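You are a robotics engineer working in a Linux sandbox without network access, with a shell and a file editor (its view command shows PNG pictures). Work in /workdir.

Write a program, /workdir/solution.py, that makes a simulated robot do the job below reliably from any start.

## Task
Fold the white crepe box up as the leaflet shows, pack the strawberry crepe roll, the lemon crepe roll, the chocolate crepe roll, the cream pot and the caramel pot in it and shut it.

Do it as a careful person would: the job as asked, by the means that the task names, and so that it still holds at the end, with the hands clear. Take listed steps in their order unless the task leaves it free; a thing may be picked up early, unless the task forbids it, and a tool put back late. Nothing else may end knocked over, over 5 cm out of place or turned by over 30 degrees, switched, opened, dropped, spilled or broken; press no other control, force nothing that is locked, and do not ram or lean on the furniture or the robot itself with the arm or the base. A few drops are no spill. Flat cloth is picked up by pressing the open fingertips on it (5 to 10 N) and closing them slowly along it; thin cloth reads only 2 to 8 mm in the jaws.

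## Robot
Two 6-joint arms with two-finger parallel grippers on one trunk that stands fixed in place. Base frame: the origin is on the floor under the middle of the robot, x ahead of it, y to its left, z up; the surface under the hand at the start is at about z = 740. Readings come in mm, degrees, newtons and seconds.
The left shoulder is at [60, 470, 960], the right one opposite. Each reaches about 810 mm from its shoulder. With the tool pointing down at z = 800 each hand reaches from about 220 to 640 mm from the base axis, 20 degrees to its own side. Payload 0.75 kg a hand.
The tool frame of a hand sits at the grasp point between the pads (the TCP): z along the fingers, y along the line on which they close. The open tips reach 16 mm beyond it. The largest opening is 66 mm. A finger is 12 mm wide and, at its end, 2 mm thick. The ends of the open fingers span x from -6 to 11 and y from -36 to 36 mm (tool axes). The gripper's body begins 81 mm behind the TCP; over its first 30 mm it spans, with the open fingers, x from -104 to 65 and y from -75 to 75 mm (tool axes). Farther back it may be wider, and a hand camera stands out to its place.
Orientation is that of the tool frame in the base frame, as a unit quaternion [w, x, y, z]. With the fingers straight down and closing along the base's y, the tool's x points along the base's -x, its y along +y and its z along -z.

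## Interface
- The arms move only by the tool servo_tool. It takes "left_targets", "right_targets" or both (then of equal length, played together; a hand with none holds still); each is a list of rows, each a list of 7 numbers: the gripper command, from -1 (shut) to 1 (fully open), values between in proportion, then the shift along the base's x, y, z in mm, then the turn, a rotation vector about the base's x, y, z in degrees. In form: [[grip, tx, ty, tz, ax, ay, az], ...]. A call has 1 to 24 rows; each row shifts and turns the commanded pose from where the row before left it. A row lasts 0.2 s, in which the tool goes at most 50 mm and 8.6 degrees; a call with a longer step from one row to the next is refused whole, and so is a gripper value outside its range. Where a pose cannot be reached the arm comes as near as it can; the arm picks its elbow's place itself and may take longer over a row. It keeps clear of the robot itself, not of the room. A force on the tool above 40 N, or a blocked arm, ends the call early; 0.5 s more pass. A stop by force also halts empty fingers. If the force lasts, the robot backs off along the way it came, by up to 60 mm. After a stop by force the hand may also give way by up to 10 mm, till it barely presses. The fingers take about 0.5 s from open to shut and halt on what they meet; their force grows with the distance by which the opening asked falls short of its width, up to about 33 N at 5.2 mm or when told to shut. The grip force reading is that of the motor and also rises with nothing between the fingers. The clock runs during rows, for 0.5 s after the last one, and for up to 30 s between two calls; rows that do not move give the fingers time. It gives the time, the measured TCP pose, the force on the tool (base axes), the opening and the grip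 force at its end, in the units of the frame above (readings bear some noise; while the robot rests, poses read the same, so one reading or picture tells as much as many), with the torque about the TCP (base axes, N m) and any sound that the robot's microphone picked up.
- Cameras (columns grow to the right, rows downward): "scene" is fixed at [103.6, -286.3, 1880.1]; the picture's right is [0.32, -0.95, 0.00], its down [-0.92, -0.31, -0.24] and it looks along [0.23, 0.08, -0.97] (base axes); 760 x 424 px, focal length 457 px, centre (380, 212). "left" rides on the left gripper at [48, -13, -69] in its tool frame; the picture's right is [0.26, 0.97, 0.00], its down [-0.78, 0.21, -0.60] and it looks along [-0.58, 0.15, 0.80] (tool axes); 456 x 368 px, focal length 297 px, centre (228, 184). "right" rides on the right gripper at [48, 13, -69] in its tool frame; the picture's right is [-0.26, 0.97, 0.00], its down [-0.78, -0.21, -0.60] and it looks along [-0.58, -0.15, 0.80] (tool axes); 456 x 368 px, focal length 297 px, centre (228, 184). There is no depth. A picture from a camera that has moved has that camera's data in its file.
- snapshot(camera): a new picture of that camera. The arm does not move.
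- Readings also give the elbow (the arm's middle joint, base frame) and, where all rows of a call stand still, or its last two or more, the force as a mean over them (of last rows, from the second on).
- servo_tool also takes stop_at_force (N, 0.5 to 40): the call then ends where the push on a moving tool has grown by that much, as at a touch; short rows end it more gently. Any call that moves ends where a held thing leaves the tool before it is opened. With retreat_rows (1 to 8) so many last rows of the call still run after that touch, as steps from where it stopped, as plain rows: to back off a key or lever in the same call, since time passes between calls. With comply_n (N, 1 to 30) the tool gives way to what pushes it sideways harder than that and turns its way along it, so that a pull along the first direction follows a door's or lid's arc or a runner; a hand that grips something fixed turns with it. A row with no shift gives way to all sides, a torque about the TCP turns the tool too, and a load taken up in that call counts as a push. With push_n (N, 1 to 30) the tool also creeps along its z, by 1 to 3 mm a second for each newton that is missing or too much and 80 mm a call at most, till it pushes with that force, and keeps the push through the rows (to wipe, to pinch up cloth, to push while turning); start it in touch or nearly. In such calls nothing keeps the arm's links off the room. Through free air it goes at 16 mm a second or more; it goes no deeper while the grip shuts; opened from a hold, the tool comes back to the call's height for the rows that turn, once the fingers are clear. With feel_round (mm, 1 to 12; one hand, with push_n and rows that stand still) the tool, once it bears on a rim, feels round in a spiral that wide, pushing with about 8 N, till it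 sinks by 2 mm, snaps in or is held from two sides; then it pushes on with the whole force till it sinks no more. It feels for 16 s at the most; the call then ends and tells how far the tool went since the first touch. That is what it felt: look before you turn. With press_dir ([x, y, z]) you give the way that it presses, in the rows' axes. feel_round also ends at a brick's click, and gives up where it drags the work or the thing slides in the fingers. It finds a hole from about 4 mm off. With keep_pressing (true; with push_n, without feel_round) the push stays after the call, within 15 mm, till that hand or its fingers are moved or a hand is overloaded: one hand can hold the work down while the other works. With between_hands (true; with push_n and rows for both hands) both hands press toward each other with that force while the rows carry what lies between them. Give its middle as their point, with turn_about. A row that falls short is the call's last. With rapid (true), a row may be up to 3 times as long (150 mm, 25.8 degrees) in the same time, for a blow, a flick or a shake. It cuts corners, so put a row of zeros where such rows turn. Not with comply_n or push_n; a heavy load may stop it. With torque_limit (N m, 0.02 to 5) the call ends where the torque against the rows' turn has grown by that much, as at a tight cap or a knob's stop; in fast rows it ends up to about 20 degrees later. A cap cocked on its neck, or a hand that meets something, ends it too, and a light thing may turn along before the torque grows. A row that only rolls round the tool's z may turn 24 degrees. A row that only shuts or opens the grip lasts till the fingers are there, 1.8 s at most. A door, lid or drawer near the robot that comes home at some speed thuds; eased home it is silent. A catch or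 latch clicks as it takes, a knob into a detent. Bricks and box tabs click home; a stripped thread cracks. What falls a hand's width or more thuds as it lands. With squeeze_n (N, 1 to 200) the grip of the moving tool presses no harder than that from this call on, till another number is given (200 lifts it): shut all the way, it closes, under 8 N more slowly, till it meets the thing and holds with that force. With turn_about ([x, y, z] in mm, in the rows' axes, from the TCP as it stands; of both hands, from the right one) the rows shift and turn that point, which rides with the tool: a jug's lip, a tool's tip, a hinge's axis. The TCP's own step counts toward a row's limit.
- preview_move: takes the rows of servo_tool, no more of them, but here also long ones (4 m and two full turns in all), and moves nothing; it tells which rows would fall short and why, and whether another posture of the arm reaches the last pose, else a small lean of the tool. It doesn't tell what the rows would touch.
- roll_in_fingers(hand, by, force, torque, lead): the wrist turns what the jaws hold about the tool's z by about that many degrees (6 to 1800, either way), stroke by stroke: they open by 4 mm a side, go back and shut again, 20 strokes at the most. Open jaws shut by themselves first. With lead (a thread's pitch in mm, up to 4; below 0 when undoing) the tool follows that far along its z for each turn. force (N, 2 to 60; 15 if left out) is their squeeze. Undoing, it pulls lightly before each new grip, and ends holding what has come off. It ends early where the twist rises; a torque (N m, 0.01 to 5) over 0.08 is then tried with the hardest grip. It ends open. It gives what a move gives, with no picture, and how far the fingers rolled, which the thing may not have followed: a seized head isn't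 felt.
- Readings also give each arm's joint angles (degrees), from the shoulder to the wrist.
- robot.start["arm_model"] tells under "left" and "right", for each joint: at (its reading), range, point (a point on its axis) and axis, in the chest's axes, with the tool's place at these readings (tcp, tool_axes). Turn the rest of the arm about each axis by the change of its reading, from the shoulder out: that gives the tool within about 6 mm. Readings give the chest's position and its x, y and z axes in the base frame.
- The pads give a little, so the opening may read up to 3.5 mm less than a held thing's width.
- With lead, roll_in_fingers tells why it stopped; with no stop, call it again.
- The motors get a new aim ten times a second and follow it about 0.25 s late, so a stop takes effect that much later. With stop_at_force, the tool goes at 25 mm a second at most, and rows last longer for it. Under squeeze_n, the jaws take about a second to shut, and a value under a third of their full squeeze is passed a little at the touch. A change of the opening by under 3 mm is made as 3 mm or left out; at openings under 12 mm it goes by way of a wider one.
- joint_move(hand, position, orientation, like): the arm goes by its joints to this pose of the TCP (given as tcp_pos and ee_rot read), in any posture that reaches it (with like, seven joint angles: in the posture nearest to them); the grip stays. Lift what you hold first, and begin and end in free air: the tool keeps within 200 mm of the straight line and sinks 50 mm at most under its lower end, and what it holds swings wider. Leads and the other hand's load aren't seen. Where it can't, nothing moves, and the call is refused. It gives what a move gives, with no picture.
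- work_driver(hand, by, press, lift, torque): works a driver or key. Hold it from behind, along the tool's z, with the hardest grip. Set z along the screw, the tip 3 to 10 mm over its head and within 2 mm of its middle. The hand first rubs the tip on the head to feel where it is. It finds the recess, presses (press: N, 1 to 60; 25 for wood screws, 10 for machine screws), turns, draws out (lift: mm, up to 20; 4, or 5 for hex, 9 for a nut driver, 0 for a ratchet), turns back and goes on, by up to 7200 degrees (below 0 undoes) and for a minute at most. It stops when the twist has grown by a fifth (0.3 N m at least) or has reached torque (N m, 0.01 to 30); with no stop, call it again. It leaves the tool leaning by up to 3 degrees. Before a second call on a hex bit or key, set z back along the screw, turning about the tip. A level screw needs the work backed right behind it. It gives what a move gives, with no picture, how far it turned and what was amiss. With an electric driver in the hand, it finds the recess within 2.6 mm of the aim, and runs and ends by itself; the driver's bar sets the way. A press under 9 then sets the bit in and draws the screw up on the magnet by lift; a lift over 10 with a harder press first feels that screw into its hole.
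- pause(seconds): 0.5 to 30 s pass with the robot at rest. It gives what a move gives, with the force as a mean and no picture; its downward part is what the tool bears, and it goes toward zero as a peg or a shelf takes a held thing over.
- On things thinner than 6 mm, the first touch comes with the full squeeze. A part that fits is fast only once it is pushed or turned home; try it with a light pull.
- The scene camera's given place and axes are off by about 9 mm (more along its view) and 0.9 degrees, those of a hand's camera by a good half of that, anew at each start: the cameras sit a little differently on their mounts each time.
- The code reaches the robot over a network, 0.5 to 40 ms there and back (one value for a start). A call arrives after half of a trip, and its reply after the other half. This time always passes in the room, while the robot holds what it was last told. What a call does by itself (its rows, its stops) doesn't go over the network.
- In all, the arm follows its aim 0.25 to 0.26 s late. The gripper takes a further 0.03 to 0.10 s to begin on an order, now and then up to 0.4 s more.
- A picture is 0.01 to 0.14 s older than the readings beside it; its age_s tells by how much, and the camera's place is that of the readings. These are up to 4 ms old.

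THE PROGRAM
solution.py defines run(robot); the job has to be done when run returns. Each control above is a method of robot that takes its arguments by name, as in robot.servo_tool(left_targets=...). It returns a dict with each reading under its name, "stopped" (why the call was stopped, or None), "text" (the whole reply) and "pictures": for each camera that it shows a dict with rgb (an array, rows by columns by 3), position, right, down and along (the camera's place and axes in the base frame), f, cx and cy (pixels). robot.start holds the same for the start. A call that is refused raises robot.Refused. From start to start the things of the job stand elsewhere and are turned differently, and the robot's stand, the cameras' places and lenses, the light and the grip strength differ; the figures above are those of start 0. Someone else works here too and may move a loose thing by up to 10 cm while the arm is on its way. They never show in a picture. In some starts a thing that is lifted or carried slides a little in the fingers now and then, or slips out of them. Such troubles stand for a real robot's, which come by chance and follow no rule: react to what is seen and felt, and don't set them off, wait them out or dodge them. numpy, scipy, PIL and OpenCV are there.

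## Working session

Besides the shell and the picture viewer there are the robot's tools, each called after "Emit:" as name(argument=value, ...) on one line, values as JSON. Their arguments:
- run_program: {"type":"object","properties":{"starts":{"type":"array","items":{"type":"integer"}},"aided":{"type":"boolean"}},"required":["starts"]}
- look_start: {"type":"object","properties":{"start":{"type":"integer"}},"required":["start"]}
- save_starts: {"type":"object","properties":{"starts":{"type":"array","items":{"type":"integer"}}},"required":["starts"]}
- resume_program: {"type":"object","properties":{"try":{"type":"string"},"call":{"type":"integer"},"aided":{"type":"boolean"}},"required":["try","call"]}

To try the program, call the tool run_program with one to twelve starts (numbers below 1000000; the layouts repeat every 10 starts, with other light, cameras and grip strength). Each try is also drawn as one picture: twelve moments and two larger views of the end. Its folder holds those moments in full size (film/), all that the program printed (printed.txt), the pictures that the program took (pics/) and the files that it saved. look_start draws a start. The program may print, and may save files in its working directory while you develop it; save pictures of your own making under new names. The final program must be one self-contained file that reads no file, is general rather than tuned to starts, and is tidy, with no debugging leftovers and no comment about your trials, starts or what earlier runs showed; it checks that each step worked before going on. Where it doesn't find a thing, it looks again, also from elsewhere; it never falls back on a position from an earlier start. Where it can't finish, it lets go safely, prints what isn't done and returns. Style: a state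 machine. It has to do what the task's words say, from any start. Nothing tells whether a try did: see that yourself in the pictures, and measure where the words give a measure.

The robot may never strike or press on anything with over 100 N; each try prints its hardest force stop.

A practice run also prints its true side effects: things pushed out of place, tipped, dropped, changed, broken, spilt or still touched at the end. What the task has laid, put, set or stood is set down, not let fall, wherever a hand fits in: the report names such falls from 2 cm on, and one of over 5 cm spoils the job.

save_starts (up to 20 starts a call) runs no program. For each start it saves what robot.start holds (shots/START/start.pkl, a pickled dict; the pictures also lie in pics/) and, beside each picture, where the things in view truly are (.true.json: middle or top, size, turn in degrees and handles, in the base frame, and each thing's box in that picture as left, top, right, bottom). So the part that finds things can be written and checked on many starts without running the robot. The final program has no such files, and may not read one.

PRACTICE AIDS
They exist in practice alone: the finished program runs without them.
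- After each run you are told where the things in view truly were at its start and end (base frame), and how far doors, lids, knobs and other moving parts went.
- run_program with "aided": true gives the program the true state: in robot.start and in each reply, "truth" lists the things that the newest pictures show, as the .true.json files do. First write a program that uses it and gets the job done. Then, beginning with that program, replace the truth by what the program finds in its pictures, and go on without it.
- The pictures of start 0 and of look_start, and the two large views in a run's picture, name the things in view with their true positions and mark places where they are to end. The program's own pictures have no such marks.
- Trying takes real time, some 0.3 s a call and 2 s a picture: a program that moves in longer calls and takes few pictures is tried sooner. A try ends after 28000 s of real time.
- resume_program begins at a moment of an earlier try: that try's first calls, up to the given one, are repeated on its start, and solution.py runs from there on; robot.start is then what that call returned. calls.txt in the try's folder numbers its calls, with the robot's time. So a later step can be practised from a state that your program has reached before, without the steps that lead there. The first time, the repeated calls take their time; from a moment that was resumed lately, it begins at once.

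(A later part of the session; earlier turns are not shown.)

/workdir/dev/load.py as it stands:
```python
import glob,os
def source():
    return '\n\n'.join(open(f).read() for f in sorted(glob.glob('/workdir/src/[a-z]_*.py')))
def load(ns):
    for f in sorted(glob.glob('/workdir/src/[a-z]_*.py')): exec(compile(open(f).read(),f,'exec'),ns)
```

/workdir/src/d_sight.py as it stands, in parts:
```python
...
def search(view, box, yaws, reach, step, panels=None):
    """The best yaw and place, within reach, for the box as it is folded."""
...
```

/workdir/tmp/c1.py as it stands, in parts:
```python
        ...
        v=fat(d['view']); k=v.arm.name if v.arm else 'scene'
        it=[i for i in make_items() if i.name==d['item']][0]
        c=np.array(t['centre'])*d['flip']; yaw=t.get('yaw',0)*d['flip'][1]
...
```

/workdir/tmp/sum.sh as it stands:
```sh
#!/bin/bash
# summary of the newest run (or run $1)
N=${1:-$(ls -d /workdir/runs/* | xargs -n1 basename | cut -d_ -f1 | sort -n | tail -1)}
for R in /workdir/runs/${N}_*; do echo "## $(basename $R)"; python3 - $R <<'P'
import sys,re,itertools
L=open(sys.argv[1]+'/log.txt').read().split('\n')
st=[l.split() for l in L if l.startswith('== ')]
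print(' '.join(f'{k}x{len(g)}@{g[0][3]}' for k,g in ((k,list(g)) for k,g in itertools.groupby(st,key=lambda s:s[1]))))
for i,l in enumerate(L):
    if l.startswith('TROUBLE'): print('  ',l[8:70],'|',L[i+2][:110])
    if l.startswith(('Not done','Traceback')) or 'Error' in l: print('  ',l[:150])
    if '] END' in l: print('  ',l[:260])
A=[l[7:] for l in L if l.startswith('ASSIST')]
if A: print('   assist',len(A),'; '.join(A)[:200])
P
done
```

```bash
cd /workdir; sed -i "s|        it=\[i for i in make_items() if i.name==d\['item'\]\]\[0\]|        if k not in G[s]: continue\n&|" tmp/c1.py; python3 tmp/c1.py
```

```text
('caram', 'hand', 'held') 1 [24.0, 30.0, 31.0, 31.0, 32.0] [0.58, 0.91, 0.97, 0.97, 0.99] [0.36, 0.71, 1.05, 1.27, 1.42]
('caram', 'hand', 'table') 11 [27.0, 28.0, 29.0, 30.0, 31.0] [0.41, 0.77, 0.85, 0.89, 0.99] [0.72, 1.02, 1.22, 1.93, 2.18]
('choco', 'hand', 'box') 6 [16.0, 17.0, 18.0, 19.0, 25.0] [0.11, 0.27, 0.37, 0.4, 0.45] [0.66, 1.02, 1.16, 1.25, 1.8]
('choco', 'hand', 'held') 8 [11.0, 17.0, 20.0, 28.0, 36.0] [0.16, 0.31, 0.57, 0.78, 0.91] [0.1, 0.21, 0.43, 0.67, 1.54]
('choco', 'hand', 'table') 43 [17.0, 20.0, 22.0, 25.0, 31.0] [0.17, 0.3, 0.44, 0.61, 0.77] [0.32, 0.58, 0.8, 1.07, 1.41]
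('choco', 'scene', 'box') 5 [13.0, 18.0, 21.0, 26.0, 57.0] [0.03, 0.06, 0.08, 0.09, 0.36] [0.63, 1.65, 1.76, 1.86, 1.99]
('choco', 'scene', 'table') 7 [17.0, 20.0, 22.0, 23.0, 25.0] [0.17, 0.27, 0.31, 0.38, 0.44] [0.62, 0.69, 0.88, 1.12, 1.33]
('cream', 'hand', 'box') 1 [224.0, 226.0, 227.0, 228.0, 229.0] [0.16, 0.21, 0.25, 0.35, 0.49] [0.95, 1.16, 1.38, 1.7, 1.96]
('cream', 'hand', 'held') 8 [160.0, 219.0, 221.0, 224.0, 229.0] [0.04, 0.34, 0.73, 0.91, 0.96] [0.24, 0.4, 0.69, 1.25, 1.95]
('cream', 'hand', 'table') 23 [218.0, 219.0, 222.0, 226.0, 234.0] [0.07, 0.28, 0.58, 0.81, 0.93] [0.41, 0.86, 1.12, 1.46, 2.31]
('lemon', 'hand', 'box') 1 [42.0, 45.0, 46.0, 46.0, 48.0] [0.77, 0.83, 0.85, 0.92, 1.0] [1.12, 1.73, 1.99, 2.15, 2.27]
('lemon', 'hand', 'held') 7 [25.0, 42.0, 45.0, 46.0, 48.0] [0.13, 0.75, 0.9, 0.98, 0.99] [0.29, 0.67, 1.01, 1.63, 2.13]
('lemon', 'hand', 'table') 69 [41.0, 45.0, 45.0, 47.0, 48.0] [0.54, 0.79, 0.85, 0.92, 0.96] [0.74, 1.05, 1.51, 2.06, 2.26]
('lemon', 'scene', 'table') 17 [42.0, 44.0, 45.0, 46.0, 49.0] [0.61, 0.77, 0.83, 0.92, 0.96] [0.79, 0.94, 1.03, 1.47, 1.94]
('pastry', 'hand', 'box') 8 [32.0, 33.0, 34.0, 36.0, 36.0] [0.43, 0.49, 0.5, 0.51, 0.57] [1.06, 1.59, 1.77, 2.04, 2.2]
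('pastry', 'hand', 'held') 10 [6.0, 33.0, 34.0, 35.0, 43.0] [0.34, 0.54, 0.56, 0.61, 0.81] [0.49, 0.9, 1.07, 1.36, 1.75]
('pastry', 'hand', 'table') 174 [20.0, 32.0, 34.0, 35.0, 42.0] [0.1, 0.51, 0.53, 0.56, 0.66] [0.7, 1.04, 1.44, 1.76, 2.1]
('pastry', 'scene', 'box') 5 [33.0, 34.0, 36.0, 37.0, 37.0] [0.43, 0.45, 0.46, 0.47, 0.48] [1.26, 1.35, 1.58, 1.75, 1.77]
('pastry', 'scene', 'table') 54 [13.0, 31.0, 35.0, 36.0, 43.0] [0.32, 0.42, 0.48, 0.58, 0.79] [0.7, 1.0, 1.38, 1.69, 2.02]
('straw', 'hand', 'box') 1 [3.0, 3.0, 4.0, 9.0, 11.0] [0.33, 0.43, 0.6, 0.67, 0.9] [0.94, 1.17, 1.38, 1.48, 1.61]
('straw', 'hand', 'held') 7 [2.0, 3.0, 4.0, 9.0, 24.0] [0.11, 0.37, 0.76, 0.87, 0.94] [0.38, 0.71, 1.0, 1.4, 2.34]
('straw', 'hand', 'table') 72 [-10.0, 3.0, 4.0, 5.0, 13.0] [0.02, 0.39, 0.65, 0.76, 0.82] [0.68, 1.11, 1.76, 2.09, 2.42]
('straw', 'scene', 'table') 30 [3.0, 4.0, 5.0, 6.0, 13.0] [0.36, 0.49, 0.54, 0.65, 0.88] [0.69, 1.37, 1.66, 1.79, 2.01]
```

```bash
cd /workdir; cat > tmp/v1.py <<'E'
import re,glob
from collections import defaultdict
S=defaultdict(list)
for R in sorted(glob.glob('runs/10[567]_*')):
    L=open(R+'/log.txt').read().split('\n'); 
    for i,l in enumerate(L):
        if l.startswith('VARIANT'):
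            name=None; first=None; rolled=None; after=None; stop=''
            for m in L[i+1:i+25]:
                if m.startswith(('VARIANT','==')): break
                if 'TROUBLE' in m: stop='T'
                g=re.search(r'(landed|squeezed|rolled).* (\w+)=(-?[\d.]+|nan)$',m)
                if g:
                    name=g[2]
                    if g[1]=='landed': first=float(g[3])
                    if g[1]=='rolled': rolled=float(g[3])
                if name and 'look' in m:
                    g=re.search(name+r'=(-?\d+)/(-?\d+)',m); after=(int(g[1]),int(g[2])) if g else (0,0)
            S[l[8:]].append(f"{R.split('start')[1]}:{name} {first}>{rolled}>{after}{stop}")
for k,v in sorted(S.items()):
    print(k); print('   ','; '.join(v))
E
python3 tmp/v1.py
```

```text
False (10, 10, 10, 5)
    0:sN 11.4>60.5>(26, 24); 15:inner 20.8>72.9>(32, 34); 19:sN 21.5>77.7>(36, 35); 2:sF 19.8>70.8>(35, 34); 27:sF 14.5>69.1>(32, 32); 30:sN 20.6>70.6>(34, 33); 8:sF 20.7>81.2>(35, 34); 4:flap 21.7>77.9>(37, 35)
False (5, 12, 12, 5)
    0:sN 24.3>75.6>(29, 27); 1:sN 21.9>72.6>(36, 34); 15:sN 21.5>72.2>(29, 31); 19:sF 23.8>75.0>(37, 35); 2:inner 20.3>71.0>(34, 33); 3:sN 22.0>72.7>(35, 35); 4:sN 13.8>63.6>(28, 28); 8:inner 17.2>66.1>(34, 31); 9:sN 21.3>71.9>(35, 34); 4:wF 21.5>72.7>(32, 35)
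False (5, 16, 16, 5)
    1:sF 20.4>72.5>(38, 35); 15:sF 24.1>76.7>(28, 27); 19:inner 15.8>64.6>(33, 30); 2:sN 20.8>71.4>(34, 33); 27:sN 25.9>None>(30, 38); 3:sF 17.7>72.2>(36, 33); 30:inner 21.4>70.4>(34, 35); 4:sF 12.9>62.6>(29, 27); 4:sN 27.5>79.2>(39, 38); 8:sN 21.0>71.7>(34, 33); 4:wN 22.3>73.8>(34, 36)
True (10, 11, 11, 5)
    0:sF 0.1>51.3>(11, 20); 15:sF 4.5>56.1>(25, 24); 15:inner -0.0>47.4>(20, 21); 19:sF 0.4>6.4>(8, 6); 2:sN 0.2>51.1>(22, 21); 27:sF 0.1>2.2>(6, 2); 27:sN 0.0>15.0>(6, 15); 27:inner 0.2>None>(7, 1); 3:sF 0.0>50.7>(21, 18); 3:inner 0.0>47.3>(24, 21); 30:sN 0.1>51.1>(22, 21); 4:sF 0.1>12.9>(15, 13); 8:sF 0.1>51.0>(22, 21); 8:inner -0.0>44.3>(19, 17); 9:sN 0.1>51.1>(23, 21); 4:wF 0.9>51.7>(18, 22)
True (10, 8, 8, 5)
    0:sF 19.5>76.0>(38, 37); 0:inner -0.0>45.4>(23, 20); 1:sF 0.2>53.3>(23, 20); 1:inner -0.0>15.6>(24, 3); 19:sF 6.4>57.5>(26, 24); 19:inner 0.0>37.1>(20, 16); 27:sF 2.2>14.8>(17, 14); 27:sN 14.9>None>(8, 17); 27:inner 1.3>47.0>(27, 20); 4:inner -0.0>46.1>(22, 21); 9:sF 0.2>0.0>(0, 0)
True (5, 12, 16, 5)
    1:sN 0.1>51.8>(23, 22); 15:sF 0.2>3.2>(6, 4); 19:sF 0.2>0.3>(3, 0); 19:sN 1.0>51.7>(22, 22); 27:sF 0.0>0.1>(5, 0); 27:sN 0.1>None>(-1, 0); 3:sF 0.1>0.1>(0, 0); 30:sF 6.9>58.3>(28, 26); 9:sF 6.5>55.1>(27, 24)
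True (5, 12, 16, 8)
    0:sN 0.1>11.4>(15, 11); 15:sN 0.2>52.1>(19, 22); 2:sF 0.1>50.9>(21, 20); 2:inner 0.0>46.4>(22, 20); 27:sN 16.9>None>(17, 26); 3:sN 0.1>52.5>(23, 22); 30:sF 0.1>6.9>(8, 7); 30:inner 0.0>48.4>(19, 21); 4:sN 0.1>None>(16, 14)T; 8:sN 0.5>51.2>(23, 21); 9:sF 0.0>6.5>(5, 6); 9:inner 0.0>47.7>(24, 21); 4:wN 0.6>52.3>(18, 22); 4:flap 0.4>52.1>(25, 22)
```

```bash
cd /workdir; bash tmp/sum.sh 105 | cut -c1-330
```

```text
## 105_start0
surveyx1@0 make_roomx1@31 far_sidex3@76 near_sidex4@144 inner_wallx2@260 earsx3@298 front_wallx4@364
   381 roll_front < front_wall | front_wall: the front wall has not come up
   406 roll_front < front_wall | front_wall: the front wall has not come up
   445 roll_front < front_wall | front_wall: the front wall has not come up
   469 roll_front < front_wall | front_wall: the front wall has not come up
   Not done: stopped at front_wall.
   [477 t685] END box [373.2   0.6   1.4] [377.0, -9.0, 741.0] -179.0  front=11/0 rim=0/-1 inner=116/14 sN=84/85 feN=88/84 beN=78/82 sF=86/82 feF=85/83 beF=81/84
   assist 29 sF 11 19.5; inner 113 19.5; inner 114 19.5; inner 115 19.5; inner 115 19.5; inner 115 19.5; inner 115 19.5; inner 115 19.5; inner 116 19.5; inner 116 19.5; inner 117 19.5; front 10 0.2; inner 117 14.2
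## 105_start1
surveyx1@0 make_roomx1@31 far_sidex3@99 near_sidex3@168 inner_wallx2@233 earsx3@269 front_wallx4@320
   365 front_wall | front_wall: the front wall has not latched
   418 front_wall | front_wall: the front wall has not latched
   485 shift_box < front_wall | front_wall: the box does not slide into place
   555 play < move < play < fork < front_wall | front_wall: the move was stopped: stopped in row 2 (left hand): the force on the tool passed its limit at 40 N
   Not done: stopped at front_wall.
   [563 t802] END box [371.6  -3.1   0.4] [374.0, -8.0, 741.0] 180.0  front=88/46 rim=8/45 inner=82/71 sN=81/85 feN=83/84 beN=87/82 sF=85/84 feF=88/90 beF=82/83
   assist 90 rim 0 16.7; inner 24 3.0; rim 0 16.7; inner 24 3.0; rim 0 16.8; inner 78 62.5; inner 80 62.5; rim 0 16.8; inner 80 62.5; rim 0 16.8; inner 80 62.2; rim 0 16.8; inner 78 62.2; rim 0 16.8; inner 78 62.2
## 105_start15
surveyx1@0 make_roomx1@31 far_sidex4@120 near_sidex4@215 inner_wallx3@339 earsx3@415 front_wallx4@477
   520 front_wall | front_wall: the front wall has not latched
   590 front_wall | front_wall: the front wall has not latched
   658 front_wall | front_wall: the front wall has not latched
   728 front_wall | front_wall: the front wall has not latched
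   Not done: stopped at front_wall.
   [731 t1133] END box [366.3 -21.2   0.3] [370.0, -26.0, 741.0] 179.0  front=81/90 rim=23/72 inner=58/106 sN=79/88 feN=91/90 beN=87/84 sF=88/88 feF=84/84 beF=85/83
   assist 78 sN 62 84.5; sN 62 84.5; sN 63 84.5; sN 64 84.3; sN 62 84.3; sN 75 84.4; sN 76 84.4; sN 72 84.4; sN 71 84.3; sN 70 84.2; sN 68 84.2; sN 68 84.2; sN 69 84.2; sN 72 84.8; sN 75 84.7; front 22 35.9; sN 74
## 105_start16
surveyx1@0 make_roomx4@31
   80 seek < take_stock < clear_way < make_room | make_room: the strawberry crepe roll is not to be seen
   105 seek < take_stock < clear_way < make_room | make_room: the strawberry crepe roll is not to be seen
   130 seek < take_stock < clear_way < make_room | make_room: the strawberry crepe roll is not to be seen
   155 seek < take_stock < clear_way < make_room | make_room: the strawberry crepe roll is not to be seen
   Not done: stopped at make_room.
   [158 t266] END box [438.5  29.9  -5.6] [437.0, 29.0, 741.0] 175.0  
## 105_start19
surveyx1@0 make_roomx1@31 far_sidex6@103 near_sidex3@238 inner_wallx3@323 earsx3@374 front_wallx4@426
   112 play < move < drag < shift_box < raise_wall < far_side | far_side: the move was stopped: stopped in row 3 (right hand): the force on the tool passed its limit at 40 N 
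   472 front_wall | front_wall: the front wall has not latched
   538 play < move < play < fork < front_wall | front_wall: the move was stopped: stopped in row 4 (left hand): the force on the tool passed its limit at 40 N
   600 front_wall | front_wall: the front wall has not latched
   664 play < move < play < fork < front_wall | front_wall: the move was stopped: stopped in row 3 (left hand): the force on the tool passed its limit at 40 N
   Not done: stopped at front_wall.
   [672 t971] END box [375.1  -7.1   1.6] [373.0, -10.0, 741.0] -179.0  front=91/42 rim=79/43 inner=74/71 sN=82/83 feN=86/87 beN=84/81 sF=84/84 feF=85/84 beF=83/85
   assist 23 inner 74 106.0; front 90 51.7; rim 80 40.7; rim 80 40.7; rim 80 40.7; rim 81 44.2; rim 80 44.2; rim 81 44.3; rim 81 44.3; rim 31 43.4; rim 31 43.4; rim 31 43.4; rim 31 43.0; rim 31 43.0; inner 74 105.
## 105_start2
surveyx1@0 make_roomx1@33 far_sidex3@100 near_sidex3@165 inner_wallx3@232 earsx3@283 front_wallx4@334
   380 front_wall | front_wall: the front wall has not latched
   422 front_wall | front_wall: the front wall has not latched
   475 play < move < play < fork < front_wall | front_wall: the move was stopped: stopped in row 4 (right hand): the force on the tool passed its limit at 41 
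   537 front_wall | front_wall: the front wall has not latched
   Not done: stopped at front_wall.
   [541 t816] END box [363.8 -26.2  -3. ] [367.0, 23.0, 741.0] 3.0  front=90/90 rim=15/72 inner=75/107 sN=85/88 feN=87/90 beN=82/83 sF=87/88 feF=86/90 beF=83/83
   assist 36 rim 15 72.3; inner 75 106.6; rim 15 72.3; inner 75 106.6; rim 15 71.9; inner 75 107.0; rim 9 72.9; inner 73 106.0; rim 9 72.9; inner 73 106.0; rim 9 72.9; inner 73 106.0; rim 9 72.9; inner 73 106.0; f
## 105_start27
surveyx1@0 make_roomx3@31 far_sidex5@304 near_sidex6@436 inner_wallx6@626 earsx3@865 front_wallx4@993
   74 pick < carry < set_aside < clear_way < make_room | make_room: the fingers have missed the cream pot
   114 pick < carry < set_aside < clear_way < make_room | make_room: the cream pot is no longer where it was
   1009 roll_front < front_wall | front_wall: the front wall has not come up
   1078 roll_front < front_wall | front_wall: the front wall has not come up
   1147 roll_front < front_wall | front_wall: the front wall has not come up
   Not done: cap
   [1156 t1574] END box [375.4   2.1   3. ] [364.0, -3.0, 741.0] -179.0  front=2/0 rim=0/-1 inner=53/61 sN=76/85 feN=86/84 beN=82/85 sF=75/82 feF=86/84 beF=86/83
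   assist 46 sN 6 15.0; sN 8 16.9; sN 17 25.9; sN 30 37.9; sN 28 37.9; sN 29 37.9; sN 28 37.7; sN 28 37.7; sN 77 85.0; sN 75 84.8; sN 75 84.8; sN 75 84.8; sN 75 84.7; sN 76 84.7; sN 75 84.7; inner 28 19.2; inner 2
## 105_start3
surveyx1@0 make_roomx1@31 far_sidex4@100 near_sidex3@202 inner_wallx3@271 earsx3@340 front_wallx4@390
   435 front_wall | front_wall: the front wall has not latched
   492 front_wall | front_wall: the front wall has not latched
   559 shift_box < front_wall | front_wall: the box does not slide into place
   582 play < move < play < fork < front_wall | front_wall: the move was stopped: stopped in row 10 (left hand): the force on the tool passed its limit at 40 
   Not done: stopped at front_wall.
   [590 t852] END box [377.   -4.    0.9] [378.0, -7.0, 741.0] -180.0  front=89/44 rim=24/43 inner=75/74 sN=82/83 feN=85/84 beN=86/83 sF=83/83 feF=88/85 beF=83/83
   assist 37 rim 27 41.1; rim 27 41.1; rim 27 41.1; rim 27 41.1; rim 28 41.0; rim 24 70.5; inner 74 108.3; rim 24 70.5; inner 75 108.3; rim 24 70.5; inner 75 108.3; rim 24 70.5; inner 75 108.3; front 86 51.6; rim 
## 105_start30
surveyx1@0 make_roomx2@31 far_sidex3@99 near_sidex3@192 inner_wallx3@277 earsx3@328 front_wallx4@381
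   71 pick < carry < set_aside < clear_way < make_room | make_room: the fingers have missed the chocolate crepe roll
   426 front_wall | front_wall: the front wall has not latched
   503 front_wall | front_wall: the front wall has not latched
   569 locate < update < update < update < look < drag < shift_bo | front_wall: the box is not to be seen
   581 locate < update < update < update < look < drag < shift_bo | front_wall: the box is not to be seen
   Not done: stopped at front_wall.
   [589 t995] END box [359.6 -34.9   0.8] [366.0, -42.0, 741.0] -180.0  front=90/52 rim=72/42 inner=73/70 sN=84/84 feN=84/84 beN=87/84 sF=84/85 feF=85/84 beF=85/84
   assist 15 rim 4 71.8; rim 4 71.8; rim 3 71.8; rim 3 71.8; inner 132 107.0; rim 3 70.1; inner 132 108.7; rim 3 70.1; inner 132 108.7; inner 73 105.8; front 90 52.0; rim 72 42.5; rim 72 42.5; rim 72 42.5; rim 72 
## 105_start4
surveyx1@0 make_roomx1@31 far_sidex3@99 near_sidex4@164 inner_wallx2@265 earsx3@302 front_wallx4@355
   192 play < move < pinch < raise_wall < near_side | near_side: the move was stopped: stopped in row 7 (left hand): the force on the tool passed its limit at 40 N 
   400 front_wall | front_wall: the front wall has not latched
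   456 front_wall | front_wall: the front wall has not latched
   504 play < move < play < fork < front_wall | front_wall: the move was stopped: stopped in row 17 (left hand): the force on the tool passed its limit at 40 
   549 front_wall | front_wall: the front wall has not latched
   Not done: stopped at front_wall.
   [552 t821] END box [376.8 -19.6   3.8] [375.0, -17.0, 741.0] -176.0  front=88/90 rim=22/71 inner=84/108 sN=85/88 feN=84/84 beN=87/84 sF=89/88 feF=87/85 beF=84/84
   assist 27 rim 27 42.1; rim 27 42.1; rim 27 42.1; rim 27 42.1; rim 27 42.0; rim 13 70.6; inner 73 108.2; rim 13 70.6; inner 73 108.2; rim 12 70.6; inner 73 108.2; rim 12 70.6; inner 73 108.2; front 89 52.0; rim 
## 105_start8
surveyx1@0 make_roomx1@31 far_sidex3@98 near_sidex3@165 inner_wallx3@234 earsx3@285 front_wallx4@337
   382 front_wall | front_wall: the front wall has not latched
   430 play < move < play < fork < front_wall | front_wall: the move was stopped: stopped in row 4 (left hand): the force on the tool passed its limit at 40 N
   491 front_wall | front_wall: the front wall has not latched
   547 front_wall | front_wall: the front wall has not latched
   Not done: stopped at front_wall.
   [550 t810] END box [383.9  -3.9   9.9] [384.0, -4.0, 741.0] -170.0  front=57/53 rim=25/41 inner=107/74 sN=84/86 feN=85/90 beN=85/84 sF=86/86 feF=85/84 beF=84/84
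   assist 34 rim 9 71.5; inner 90 107.3; rim 9 71.5; inner 90 107.3; rim 9 71.5; inner 90 107.3; rim 8 71.5; inner 90 107.3; front 91 51.9; rim 8 40.8; inner 90 67.3; front 92 51.9; rim 8 40.8; inner 90 67.3; fron
## 105_start9
surveyx1@0 make_roomx2@31 far_sidex5@94 near_sidex3@216 inner_wallx2@284 earsx3@321 front_wallx4@372
   64 pick < carry < set_aside < clear_way < make_room | make_room: the fingers have missed the lemon crepe roll
   101 play < move < drag < shift_box < raise_wall < far_side | far_side: the move was stopped: stopped in row 3 (right hand): the force on the tool passed its limit at 40 N 
   416 front_wall | front_wall: the front wall has not latched
   470 play < move < seat_tabs < front_wall | front_wall: the move was stopped: stopped in row 5 (left hand): the force on the tool passed its limit at 40 N
   531 front_wall | front_wall: the front wall has not latched
   587 front_wall | front_wall: the front wall has not latched
   Not done: stopped at front_wall.
   [591 t871] END box [400.6   4.8   8.5] [397.0, 4.0, 742.0] -171.0  front=53/52 rim=31/25 inner=73/78 sN=84/84 feN=83/83 beN=82/82 wN=-0/1 sF=87/89 feF=85/86 beF=83/83
   assist 3 rim 33 41.0; rim 33 41.1; front 55 45.2
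```

```bash
cd /workdir; grep -v "find\|VARIANT" runs/105_start27/log.txt | sed -n 1,140p | cut -c1-200
```

```text
== survey call 0 t 0 cpu 0
== make_room call 31 t 35 cpu 8
[33 t38] look s0.84 box [390.2 128.2   2.9] [382.0, 119.0, 741.0] -178.0  
[70] again None r at [ 381.5 -385.5  776.9] err [-0.5 -0.5 -1.1] F [1.6 0.2 3.5] ex [0.6 0.5 0.2] op 65.9
[73] round cream pot [ 382. -385.  752.] r at [ 387.9 -383.5  748.8] err [5.9 1.5 2.8] F [ 1.9  0.7 -5.3] ex [-2.3 -0.6 -5.1] op 65.9
[74] held 5.2 r at [ 390.4 -381.3  750. ] err [8.4 3.7 4. ] F [ 0.1  0.9 -4.2] ex [-5.5 -2.4 -3.1] op 0.0
TROUBLE 74 pick < carry < set_aside < clear_way < make_room
[74 t99]  box [390.2 128.2   2.9] [382.0, 119.0, 741.0] -178.0  
make_room: the fingers have missed the cream pot
[80 t108] look s0.83 box [390.2 127.9   2.8] [382.0, 119.0, 741.0] -178.0  
== make_room call 80 t 108 cpu 12
[81 t108] look s0.83 box [390.2 128.    2.8] [382.0, 119.0, 741.0] -178.0  
TROUBLE 114 pick < carry < set_aside < clear_way < make_room
[114 t156]  box [390.2 128.    2.8] [382.0, 119.0, 741.0] -178.0  
make_room: the cream pot is no longer where it was
[120 t165] look s0.82 box [390.3 128.1   2.8] [382.0, 119.0, 741.0] -178.0  
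== make_room call 120 t 165 cpu 16
[121 t165] look s0.82 box [390.2 128.1   2.9] [382.0, 119.0, 741.0] -178.0  
[158] again (array([ 0., -2.,  0.]), 0.0) r at [ 479.5 -395.2  779.1] err [1.5 0.8 1.1] F [-0.9  0.  -4.7] ex [ 4.1  0.6 -7.4] op 65.9
[159] round cream pot [ 478. -396.  752.] r at [ 478.  -395.7  746.2] err [-0.   0.3  0.2] F [0.5 0.8 3.3] ex [-2.6 -0.5  3.5] op 65.9
[160] held 2.1 r at [ 477.7 -395.8  744.3] err [-0.3  0.2 -1.7] F [-1.1 -0.4  4.1] ex [-5.2 -0.9  8. ] op 40.3
[163] over [4. 2. 0.] r at [ 458.1 -498.4  778.3] err [-1.9  1.6 -0.7] F [ 6.1 -0.1 -4.7] ex [-3.2 -0.4  6.7] op 40.3
[168] set down r at [ 457.7 -499.4  746. ] err [-2.3  0.6 -1.5] F [-1.3  0.2  3.1] ex [-0.1 -0.3  3.3] op 51.2
[170] left (array([2., 4., 0.]), 0.0) r at [ 420.2 -499.9  872.7] err [0.2 0.1 0.2] F [ 7.6 -0.3 -2.3] ex [-1.7  0.1  1.7] op 65.9
[172 t234] look s0.83 box [390.3 128.    2.8] [382.0, 119.0, 741.0] -178.0  
[207] again (array([ 0., -2.,  0.]), 0.0) r at [ 313.5 -395.7  777.9] err [-0.5 -0.7 -0.1] F [-4.5 -1.4  2.6] ex [-5.  -1.2 12. ] op 65.9
[210] round caramel pot [ 314. -395.  752.] r at [ 313.9 -395.5  747.2] err [-0.1 -0.5  1.2] F [ 6.   1.8 -5.6] ex [-0.9  0.2  0.8] op 65.9
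[211] held 1.8 r at [ 313.8 -396.   747.6] err [-0.2 -1.   1.6] F [2.8 0.8 0.3] ex [-1.5  0.4  1.6] op 41.3
[214] over [0. 0. 0.] r at [ 340.6 -498.2  779.3] err [0.6 1.8 0.3] F [-6.3  0.7  1.5] ex [-2.6 -1.3  4.1] op 41.3
[218] set down r at [ 337.6 -499.5  747.2] err [-2.4  0.5 -0.3] F [-0.3 -0.2 -0.7] ex [-2.6 -0.1  8.9] op 52.2
[220] left (array([0., 6., 0.]), 0.0) r at [ 296.7 -500.4  874.1] err [-3.3 -0.4  1.6] F [ 7.3  0.3 -2.1] ex [2.8 0.2 0.1] op 65.9
[222 t301] look s0.82 box [390.  128.    2.8] [382.0, 119.0, 741.0] -178.0  
[259] again (array([4., 0., 0.]), -2.0) r at [ 553.5 -416.1  778.1] err [ 0.5 -0.1  0.1] F [ 1.5 -0.7 -6.4] ex [ 2.2  0.3 -2.9] op 56.0
[261] round chocolate crepe roll [ 553. -416.  752.] r at [ 554.  -415.8  746.7] err [1.  0.2 0.7] F [-8.9 -1.4  1.1] ex [-1.8 -0.1  0.9] op 56.0
[262] held 5.5 r at [ 554.7 -415.4  745.8] err [ 1.7  0.6 -0.2] F [2.6 0.  3.1] ex [ 3.4  0.3 -5.5] op 26.2
[265] over None r at [ 399.3 -579.3  777.2] err [-0.7  0.7 -1.8] F [ 8.  -2.2 -5.8] ex [ 0.1 -0.3  1.9] op 26.2
[270] set down r at [ 400.9 -581.2  749.9] err [ 0.9 -1.2  2.4] F [-0.2 -1.6  3.4] ex [ 1.   0.2 -4.3] op 37.1
[272] left (array([-4.,  2.,  0.]), 0.0) r at [ 363.2 -579.2  875.5] err [3.2 0.8 3. ] F [ 7.  -2.1 -2.3] ex [ 0.6 -1.2 -7. ] op 65.9
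[274 t375] look s0.82 box [390.2 127.9   2.8] [382.0, 119.0, 741.0] -178.0  
== far_side call 304 t 420 cpu 33
[305 t420] look s0.82 box [390.1 128.1   2.8] [382.0, 119.0, 741.0] -178.0  
[338 t467] look s0.85 l0.76 box [384.4 121.7   2.8] [382.0, 119.0, 741.0] -178.0  
[343] drag [ 3. -3. -9.  6.] l at [361.7 173.2 741.5] err [-3.3  3.2  0.3] F [ 5.6 -3.5  0.2] ex [ 8.4 -8.4 -9.9] op 0.0
[344] drag [ 3. -3. -4.  3.] l at [362.1 173.1 741.1] err [-5.4  5.5 -0.1] F [-10.3  10.6  18. ] ex [ 11.8 -12.4 -20.5] op 0.0
[349 t478] look s0.73 l0.81 r0.83 box [378.7 140.7   0.2] [368.0, 134.0, 741.0] -179.0  
[352 t482] look s0.75 l0.87 box [379.  144.4   0.2] [368.0, 134.0, 741.0] -179.0  
[360] landed 740.1 738.8 l at [505.6 219.9 739.5] err [-2.2  3.  -2.4] F [-2.6  1.8 28.4] ex [  0.9  -1.  -24. ] op 65.3 sF=0.0
[361] squeezed 740.1 739.0 l at [502.3 219.6 739.6] err [-2.   2.8  0.1] F [-2.2  2.7 16.6] ex [  2.5  -3.  -25.7] op 57.6 sF=0.3
[363] squeezed 740.2 738.6 l at [504.  220.2 739.4] err [1.8 3.3 0.4] F [12.4 -3.6 14.4] ex [  0.1  -2.3 -26.4] op 49.6 sF=0.3
[364] rolled l at [488.6 212.5 757.4] err [-6.8 -4.3 -1.2] F [-5.6  1.9 29.6] ex [ 20.3 -10.6 -30.6] op 42.2 sF=0.1
[370 t504] look s0.87 l0.75 box [369.3 144.3   2.1] [360.0, 133.0, 742.0] -177.0  sF=5/0
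== far_side call 370 t 504 cpu 38
[378] landed 739.9 738.7 l at [492.6 221.9 739.3] err [-0.5  1.1 -2.5] F [ 7.1 -3.  33.1] ex [  2.4  -1.5 -24.9] op 65.6 sF=0.1
[379] squeezed 739.8 738.9 l at [491.  221.9 739.3] err [0.3 1.1 0. ] F [ 8.3 -2.4 30.6] ex [  2.5  -2.9 -28.6] op 62.1 sF=0.4
[381] squeezed 740.1 738.8 l at [494.3 222.4 739.5] err [3.3 1.6 0.7] F [11.8 -4.3 18. ] ex [ -4.3   0.4 -22.8] op 53.4 sF=0.6
[382] rolled l at [478.7 213.6 759.7] err [-6.2 -6.9 -0. ] F [-5.5  0.3 32.4] ex [ 10.5  -4.2 -30.5] op 47.7 sF=2.2
[388 t528] look s0.86 l0.76 box [364.2 147.    1.1] [355.0, 135.0, 742.0] -178.0  sF=6/2
== far_side call 388 t 528 cpu 38
[396] landed 740.1 739.1 l at [487.3 225.  739.6] err [-1.9  3.6 -2.3] F [-1.7  2.6 25.5] ex [ -0.5  -0.5 -20.5] op 65.6 sF=2.2
[397] squeezed 740.2 739.0 l at [486.  224.7 739.6] err [-0.7  3.4 -0. ] F [ 6.3 -1.5 26.9] ex [  5.1  -5.1 -30.5] op 62.4 sF=2.3
[399] squeezed 740.3 739.1 l at [489.8 225.2 739.7] err [3.7 3.9 0.6] F [11.5 -4.4 14.8] ex [ -4.9  -0.  -21.8] op 53.4 sF=2.7
[400] rolled l at [475.9 217.6 758.7] err [-4.4 -3.6 -1.2] F [-2.4 -0.4 28.3] ex [  2.2  -0.9 -18.7] op 45.1 sF=14.8
[406 t550] look s0.86 l0.73 box [358.5 146.1   2.3] [348.0, 135.0, 742.0] -177.0  sF=17/14
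== far_side call 406 t 550 cpu 38
[411] landed 740.3 742.0 l at [476.7 225.8 741.2] err [-3.6  2.8 -2.5] F [ 1.4 -0.6 29.4] ex [  1.7  -1.6 -14.8] op 65.9 sF=14.5
[412] squeezed 740.3 741.8 l at [474.8 225.7 741.1] err [-3.   2.8 -0. ] F [ 3.4  0.6 34.2] ex [  6.6  -5.8 -29.7] op 61.8 sF=16.2
[413] rolled l at [462.2 220.2 761.5] err [ 1.6 -2.   0.1] F [ 8.7 -3.  24. ] ex [ -6.7   2.6 -15.4] op 47.4 sF=69.1
!! 415 ['stopped in row 2 (left hand): the held thing left the tool; the commanded pose is now the measured one']
[420 t568] look s0.89 l0.74 box [349.7 139.6   4.3] [340.0, 130.0, 742.0] -175.0  sF=32/32
== far_side call 420 t 568 cpu 39
[423 t569] look s0.86 l0.92 box [352.  140.7   3.7] [340.0, 130.0, 742.0] -175.0  sF=32/32
[429] closed l at [444.8 223.6 759.8] err [-3.9  4.5 -8.6] F [ 8.8 -5.5 -4.1] ex [-0.  -0.5  0.2] op 3.5 sF=80.6
[430] bent l at [422.  217.4 751.5] err [-5.9 -0.3 -7. ] F [-0.7 -1.4 11.9] ex [ 2.9 -0.2 -8.1] op 3.2 sF=135.0
[431] held l at [421.4 217.9 750.8] err [-6.6  0.1 -7.7] F [ 1.3 -2.3  9.1] ex [  1.1   1.4 -10.2] op 2.9 sF=137.3
[436 t607] look s0.81 l0.87 box [353.6 137.    5.6] [343.0, 130.0, 741.0] -173.0  sF=80/82
== near_side call 436 t 607 cpu 39
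[438 t610] look s0.83 box [351.7 138.3   7.8] [343.0, 130.0, 741.0] -173.0  sF=79/82
[471 t658] look s0.81 l0.56 box [349.1 133.4   7.7] [343.0, 130.0, 741.0] -173.0  sF=79/82
[476] drag [ 1.  0. -0.  0.] l at [404.5 154.7 741. ] err [-0.5 -0.3 -0.2] F [-9.2  6.6 13.6] ex [ -1.5   2.6 -10.8] op 0.0
[481 t667] look s0.74 l0.87 r0.74 box [405.9 127.7  -0.7] [397.0, 122.0, 742.0] 180.0  sF=79/82
[484 t671] look s0.79 l0.71 box [406.1 118.7  -1.2] [397.0, 122.0, 742.0] 180.0  sF=78/82
[492] landed 741.9 738.5 l at [279.7 193.4 740.2] err [ 1.  -0.1 -0.3] F [-4.5  3.1 26.9] ex [ -1.3   0.8 -19. ] op 65.3 sN=0.1
[493] squeezed 741.7 738.5 l at [282.  193.5 740.1] err [-0.2  0.2 -0.3] F [-3.8  1.8 23.7] ex [  0.7   1.6 -18.5] op 59.8 sN=0.2
[495] squeezed 741.4 738.3 l at [277.  193.4 739.8] err [-5.7  0.1  0. ] F [-10.    6.2  29.4] ex [  5.5  -0.8 -23. ] op 49.3 sN=0.1
[500 t689] look s0.85 l0.64 box [409.  119.5  -1.4] [405.0, 121.0, 741.0] 179.0  sN=-1/0 sF=78/82
== near_side call 500 t 689 cpu 44
[507] landed 741.8 739.7 l at [285.  194.1 740.7] err [ 0.7 -0.5 -0.3] F [-2.5  1.5 22.1] ex [  1.1  -1.9 -23.8] op 64.3 sN=0.0
[508] squeezed 741.7 739.6 l at [288.8 194.7 740.7] err [ 2.   0.2 -0.2] F [-2.8  1.9 20.4] ex [ -0.3   1.2 -19.3] op 55.0 sN=0.0
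[510] squeezed 741.6 739.1 l at [288.  195.1 740.4] err [-0.8  0.6 -0.1] F [-5.8  4.6 22.6] ex [  5.5  -4.3 -28.9] op 52.8 sN=1.2
[511] rolled l at [297.  198.4 755.7] err [ 0.2  4.2 -5.7] F [-7.8  4.4 12.2] ex [  0.1   0.1 -10.7] op 45.4 sN=15.0
[517 t710] look s0.84 l0.61 box [408.5 120.7  -1.3] [405.0, 121.0, 741.0] 179.0  sN=6/15 sF=78/82
ASSIST sN 6 15.0
== near_side call 517 t 710 cpu 45
[525] landed 741.8 738.5 l at [284.5 197.7 740.2] err [ 0.7  2.1 -0.3] F [-4.5  6.  22.9] ex [ -1.1  -0.3 -19.1] op 65.6 sN=14.9
[526] squeezed 741.6 739.0 l at [290.3 198.1 740.3] err [ 4.1  2.5 -0. ] F [-1.9  2.4 25.7] ex [ -0.8  -0.9 -19.6] op 53.1 sN=15.3
[528] squeezed 741.6 738.8 l at [288.6 198.3 740.2] err [-1.7  2.8  0.2] F [-7.4  3.9 24.8] ex [  5.6  -5.2 -26.6] op 48.6 sN=15.1
!! 529 ['stopped in row 3 (left hand): the held thing left the tool; the commanded pose is now the measured one']
[534 t728] look s0.84 l0.36 box [417.4 119.   -1.9] [411.0, 117.0, 741.0] 178.0  sN=8/17 sF=78/82
ASSIST sN 8 16.9
== near_side call 534 t 728 cpu 45
[542] landed 741.3 738.9 l at [293.7 195.8 740.1] err [ 2.7  0.6 -0.9] F [-2.   1.8 25.3] ex [ -0.9  -0.9 -22.1] op 65.3 sN=16.9
[543] squeezed 741.6 739.8 l at [298.9 196.  740.7] err [4.4 0.9 0.5] F [-2.8  2.5 22.2] ex [  4.7  -6.5 -35.1] op 53.8 sN=16.9
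[545] squeezed 741.6 739.3 l at [297.9 196.1 740.4] err [-1.   1.1  0.6] F [-8.5  6.4 25.5] ex [  8.7  -7.9 -36.2] op 49.6 sN=17.1
!! 546 ['stopped in row 7 (left hand): the held thing left the tool; the commanded pose is now the measured one']
[551 t749] look s0.87 l0.41 box [422.1 115.1  -2.4] [415.0, 117.0, 741.0] 178.0  sN=17/26 sF=77/82
ASSIST sN 17 25.9
== near_side call 551 t 749 cpu 46
[556] landed 741.5 744.3 l at [298.8 192.4 742.9] err [ 1.6 -0.  -0.7] F [-4.1  3.2 23.7] ex [  1.6  -2.6 -27.1] op 64.0 sN=25.9
[557] squeezed 741.3 743.6 l at [301.8 192.6 742.5] err [ 1.2  0.3 -0.3] F [-6.1  4.  22.8] ex [  7.2  -6.6 -35.9] op 49.6 sN=26.3
!! 558 ['stopped in row 11 (left hand): the held thing left the tool; the commanded pose is now the measured one']
[563 t765] look s0.86 l0.43 box [433.7 111.6  -2.3] [424.0, 113.0, 741.0] 178.0  sN=30/38 sF=77/82
ASSIST sN 30 37.9
== near_side call 563 t 765 cpu 46
[565 t768] look s0.85 box [434.3 121.1  -1.8] [424.0, 113.0, 741.0] 178.0  sN=28/38 sF=77/82
ASSIST sN 28 37.9
[598 t815] look s0.85 l0.72 box [427.2 118.   -1.9] [424.0, 113.0, 741.0] 178.0  sN=29/38 sF=76/81
ASSIST sN 29 37.9
[603] drag [-0. -2. -5.  5.] l at [405.2 157.5 741.4] err [0.2 2.5 0.2] F [ 7.9 -4.6  2.5] ex [-2.1  0.3 -5.9] op 0.0
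[604] drag [-0. -2. -5.  5.] l at [405.3 157.3 741.1] err [ 0.4  4.3 -0.1] F [-4.3  7.8 13. ] ex [  2.6  -4.9 -10.5] op 0.0
[605] drag [-1. -2. -3.  3.] l at [405.6 156.9 741. ] err [ 1.   5.7 -0.2] F [-8.2 10.4 18.7] ex [  4.7  -7.5 -13. ] op 0.0
[610 t826] look s0.84 l0.88 r0.74 box [415.4 127.4  -0.1] [407.0, 121.0, 742.0] -180.0  sN=28/38 sF=77/81
ASSIST sN 28 37.7
[613 t829] look s0.88 l0.36 box [417.4 122.   -0.1] [407.0, 121.0, 742.0] -180.0  sN=28/38 sF=76/81
ASSIST sN 28 37.7
[619] closed l at [316.9 195.2 773.1] err [0.9 1.  1.5] F [-6.8  6.  14. ] ex [  1.4  -2.3 -12.6] op 1.9 sN=90.2
[620] bent l at [340.8 198.  757.5] err [ 1.2  3.8 -2.6] F [-8.6  8.8 14.4] ex [ -0.4  -1.2 -10.2] op 2.2 sN=139.3
[621] held l at [342.2 197.7 755.8] err [ 2.7  3.5 -4.3] F [-1.5  3.3  9.4] ex [ -1.3  -0.9 -12.1] op 1.9 sN=142.6
[626 t867] look s0.73 l0.94 box [422.1 120.5   1.7] [411.0, 122.0, 742.0] -177.0  sN=87/85 sF=76/81
== inner_wall call 626 t 867 cpu 51
[628 t870] look s0.75 box [420.3 132.3   3.6] [411.0, 122.0, 742.0] -177.0  sN=81/85 sF=74/81
[661 t918] look s0.83 l0.66 box [413.6 125.8   3.6] [411.0, 122.0, 742.0] -177.0  sN=78/85 sF=73/81
[666] drag [-1. -2. -5.  3.] l at [406.  156.6 741.1] err [ 1.   1.6 -0.1] F [ 7.3 -2.7  4.2] ex [ -4.8   1.7 -14.8] op 0.0
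[667] drag [-0. -2. -3.  3.] l at [405.1 156.9 741.1] err [ 0.9  3.3 -0.1] F [1.7 1.1 3.4] ex [-2.5 -0.6 -9. ] op 0.0
[672 t928] look s0.83 l0.82 r0.72 box [410.7 132.3   1. ] [403.0, 127.0, 742.0] -179.0  sN=77/85 sF=74/81
ASSIST sN 77 85.0
[675 t930] look s0.84 l0.52 box [409.1 133.8   1.4] [403.0, 127.0, 742.0] -179.0  sN=76/85 sF=74/81
[683] landed 740.6 739.5 l at [385.9 325.7 740. ] err [-0.5  3.1 -1.5] F [-3.9  3.  24.9] ex [ -1.6  -0.7 -16.5] op 65.3 inner=0.2
[684] squeezed 741.0 740.0 l at [386.4 318.6 740.5] err [-0.1 -1.1  0.4] F [-4.   4.  27.6] ex [ -0.6  -0.8 -19.6] op 51.8 inner=0.4
[686] squeezed 740.9 739.3 l at [386.4 321.3 740.1] err [-0.2  2.8  0.4] F [-6.8  6.3 28.7] ex [  0.2  -3.2 -21.7] op 46.7 inner=1.3
[691 t947] look s0.86 l0.43 box [411.6 124.1   1.5] [404.0, 123.0, 741.0] -179.0  inner=7/1 sN=75/85 sF=74/81
```

```bash
cd /workdir; cat dev/core.py; ls runs/105_start27 | grep -v "look_\|find_\|st_"; ls runs/105_start27/pics | head -40; cat runs/105_start27/pics/$(ls runs/105_start27/pics | grep json | sed -n 8p) | head -c 1500; head -30 runs/105_start27/calls.txt | cut -c1-200
```

```text
import sys; sys.path.insert(0,'/workdir/dev')
import load as _l; _l.load(globals())
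import pickle,time
np.set_printoptions(precision=1,suppress=True,linewidth=200)
def draw(view,box,scale=1):
    im=cv2.resize(view.rgb[:,:,::-1],None,fx=scale,fy=scale,interpolation=cv2.INTER_CUBIC if scale>1 else cv2.INTER_AREA)
    for u in view.outline(box).pixels: cv2.circle(im,tuple(np.round((u+.5)*scale*4-2).astype(int)),3,(0,0,255),-1,cv2.LINE_AA,2)
    return im
def sheet(ims,cols,path='/workdir/tmp/m1.png'):
    h=max(i.shape[0] for i in ims);w=max(i.shape[1] for i in ims); M=np.zeros(((len(ims)+cols-1)//cols*h,cols*w,3),np.uint8)
    for k,i in enumerate(ims): r,c=divmod(k,cols); M[r*h:r*h+i.shape[0],c*w:c*w+i.shape[1]]=i
    cv2.imwrite(path,M)
class Fake:
    def __init__(s,start): s.start=start; s.pictures=start['pictures']
    def snapshot(s,camera): return {'pictures':s.pictures}
def cloud(parts):
    out=[]
    for solid,o,A in parts:
        c=solid.corners; P=np.vstack([c]+[(c[i]*(1-t)+c[k]*t)[None] for i in range(len(c)) for k in range(i) for t in (.25,.5,.75)])
        out.append(P@A.T+o)
    return np.vstack(out)
def gap(pa,pb):
    ca,cb=cloud(pa),cloud(pb)
    return min(min(s.distance((cb-o)@A).min() for s,o,A in pa),min(s.distance((ca-o)@A).min() for s,o,A in pb))
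calls.txt
film
film.png
log.txt
pics
printed.txt
solution.py
000_left.json
000_left.png
000_right.json
000_right.png
000_scene.json
000_scene.png
001_scene.json
001_scene.png
003_scene.json
003_scene.png
007_left.json
007_left.png
008_right.json
008_right.png
012_left.json
012_left.png
013_right.json
013_right.png
017_left.json
017_left.png
018_right.json
018_right.png
021_left.json
021_left.png
022_right.json
022_right.png
026_left.json
026_left.png
027_right.json
027_right.png
031_left.json
031_left.png
032_right.json
032_right.png
035_left.json
035_left.png
036_right.json
036_right.png
039_scene.json
039_scene.png
{"position": [400.1, 122.5, 949.1], "right": [-0.9993, 0.0362, 0.002], "down": [0.0304, 0.8074, 0.5891], "along": [0.0197, 0.5888, -0.808], "f": 296.8, "cx": 228.0, "cy": 184.0, "age_s": 0.036}1 0.1 s snapshot
2 2.1 s servo_tool
3 2.1 s snapshot
4 7.4 s servo_tool
5 8.4 s pause
6 8.4 s snapshot
7 8.8 s snapshot
8 11.9 s servo_tool
9 13.0 s pause
10 13.0 s snapshot
11 13.3 s snapshot
12 17.7 s servo_tool
13 18.8 s pause
14 18.8 s snapshot
15 19.1 s snapshot
16 21.1 s servo_tool
17 22.2 s pause
18 22.2 s snapshot
19 22.6 s snapshot
20 26.3 s servo_tool
21 27.3 s pause
22 27.3 s snapshot
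23 27.6 s snapshot
24 30.5 s servo_tool
25 31.5 s pause
26 31.6 s snapshot
27 31.8 s snapshot
28 34.0 s servo_tool
29 35.0 s pause
30 35.0 s snapshot
```

```bash
cd /workdir; python3 - <<'E'
import cv2,numpy as np
ims=[cv2.imread(f'runs/105_start27/look_{n:04d}.jpg') for n in (484,534,613)]
w=max(i.shape[1] for i in ims)
cv2.imwrite('tmp/m1.png',np.vstack([np.pad(i,((0,0),(0,w-i.shape[1]),(0,0))) for i in ims]))
print([i.shape for i in ims])
E
```

```text
[(424, 1520, 3), (424, 1520, 3), (424, 1520, 3)]
```

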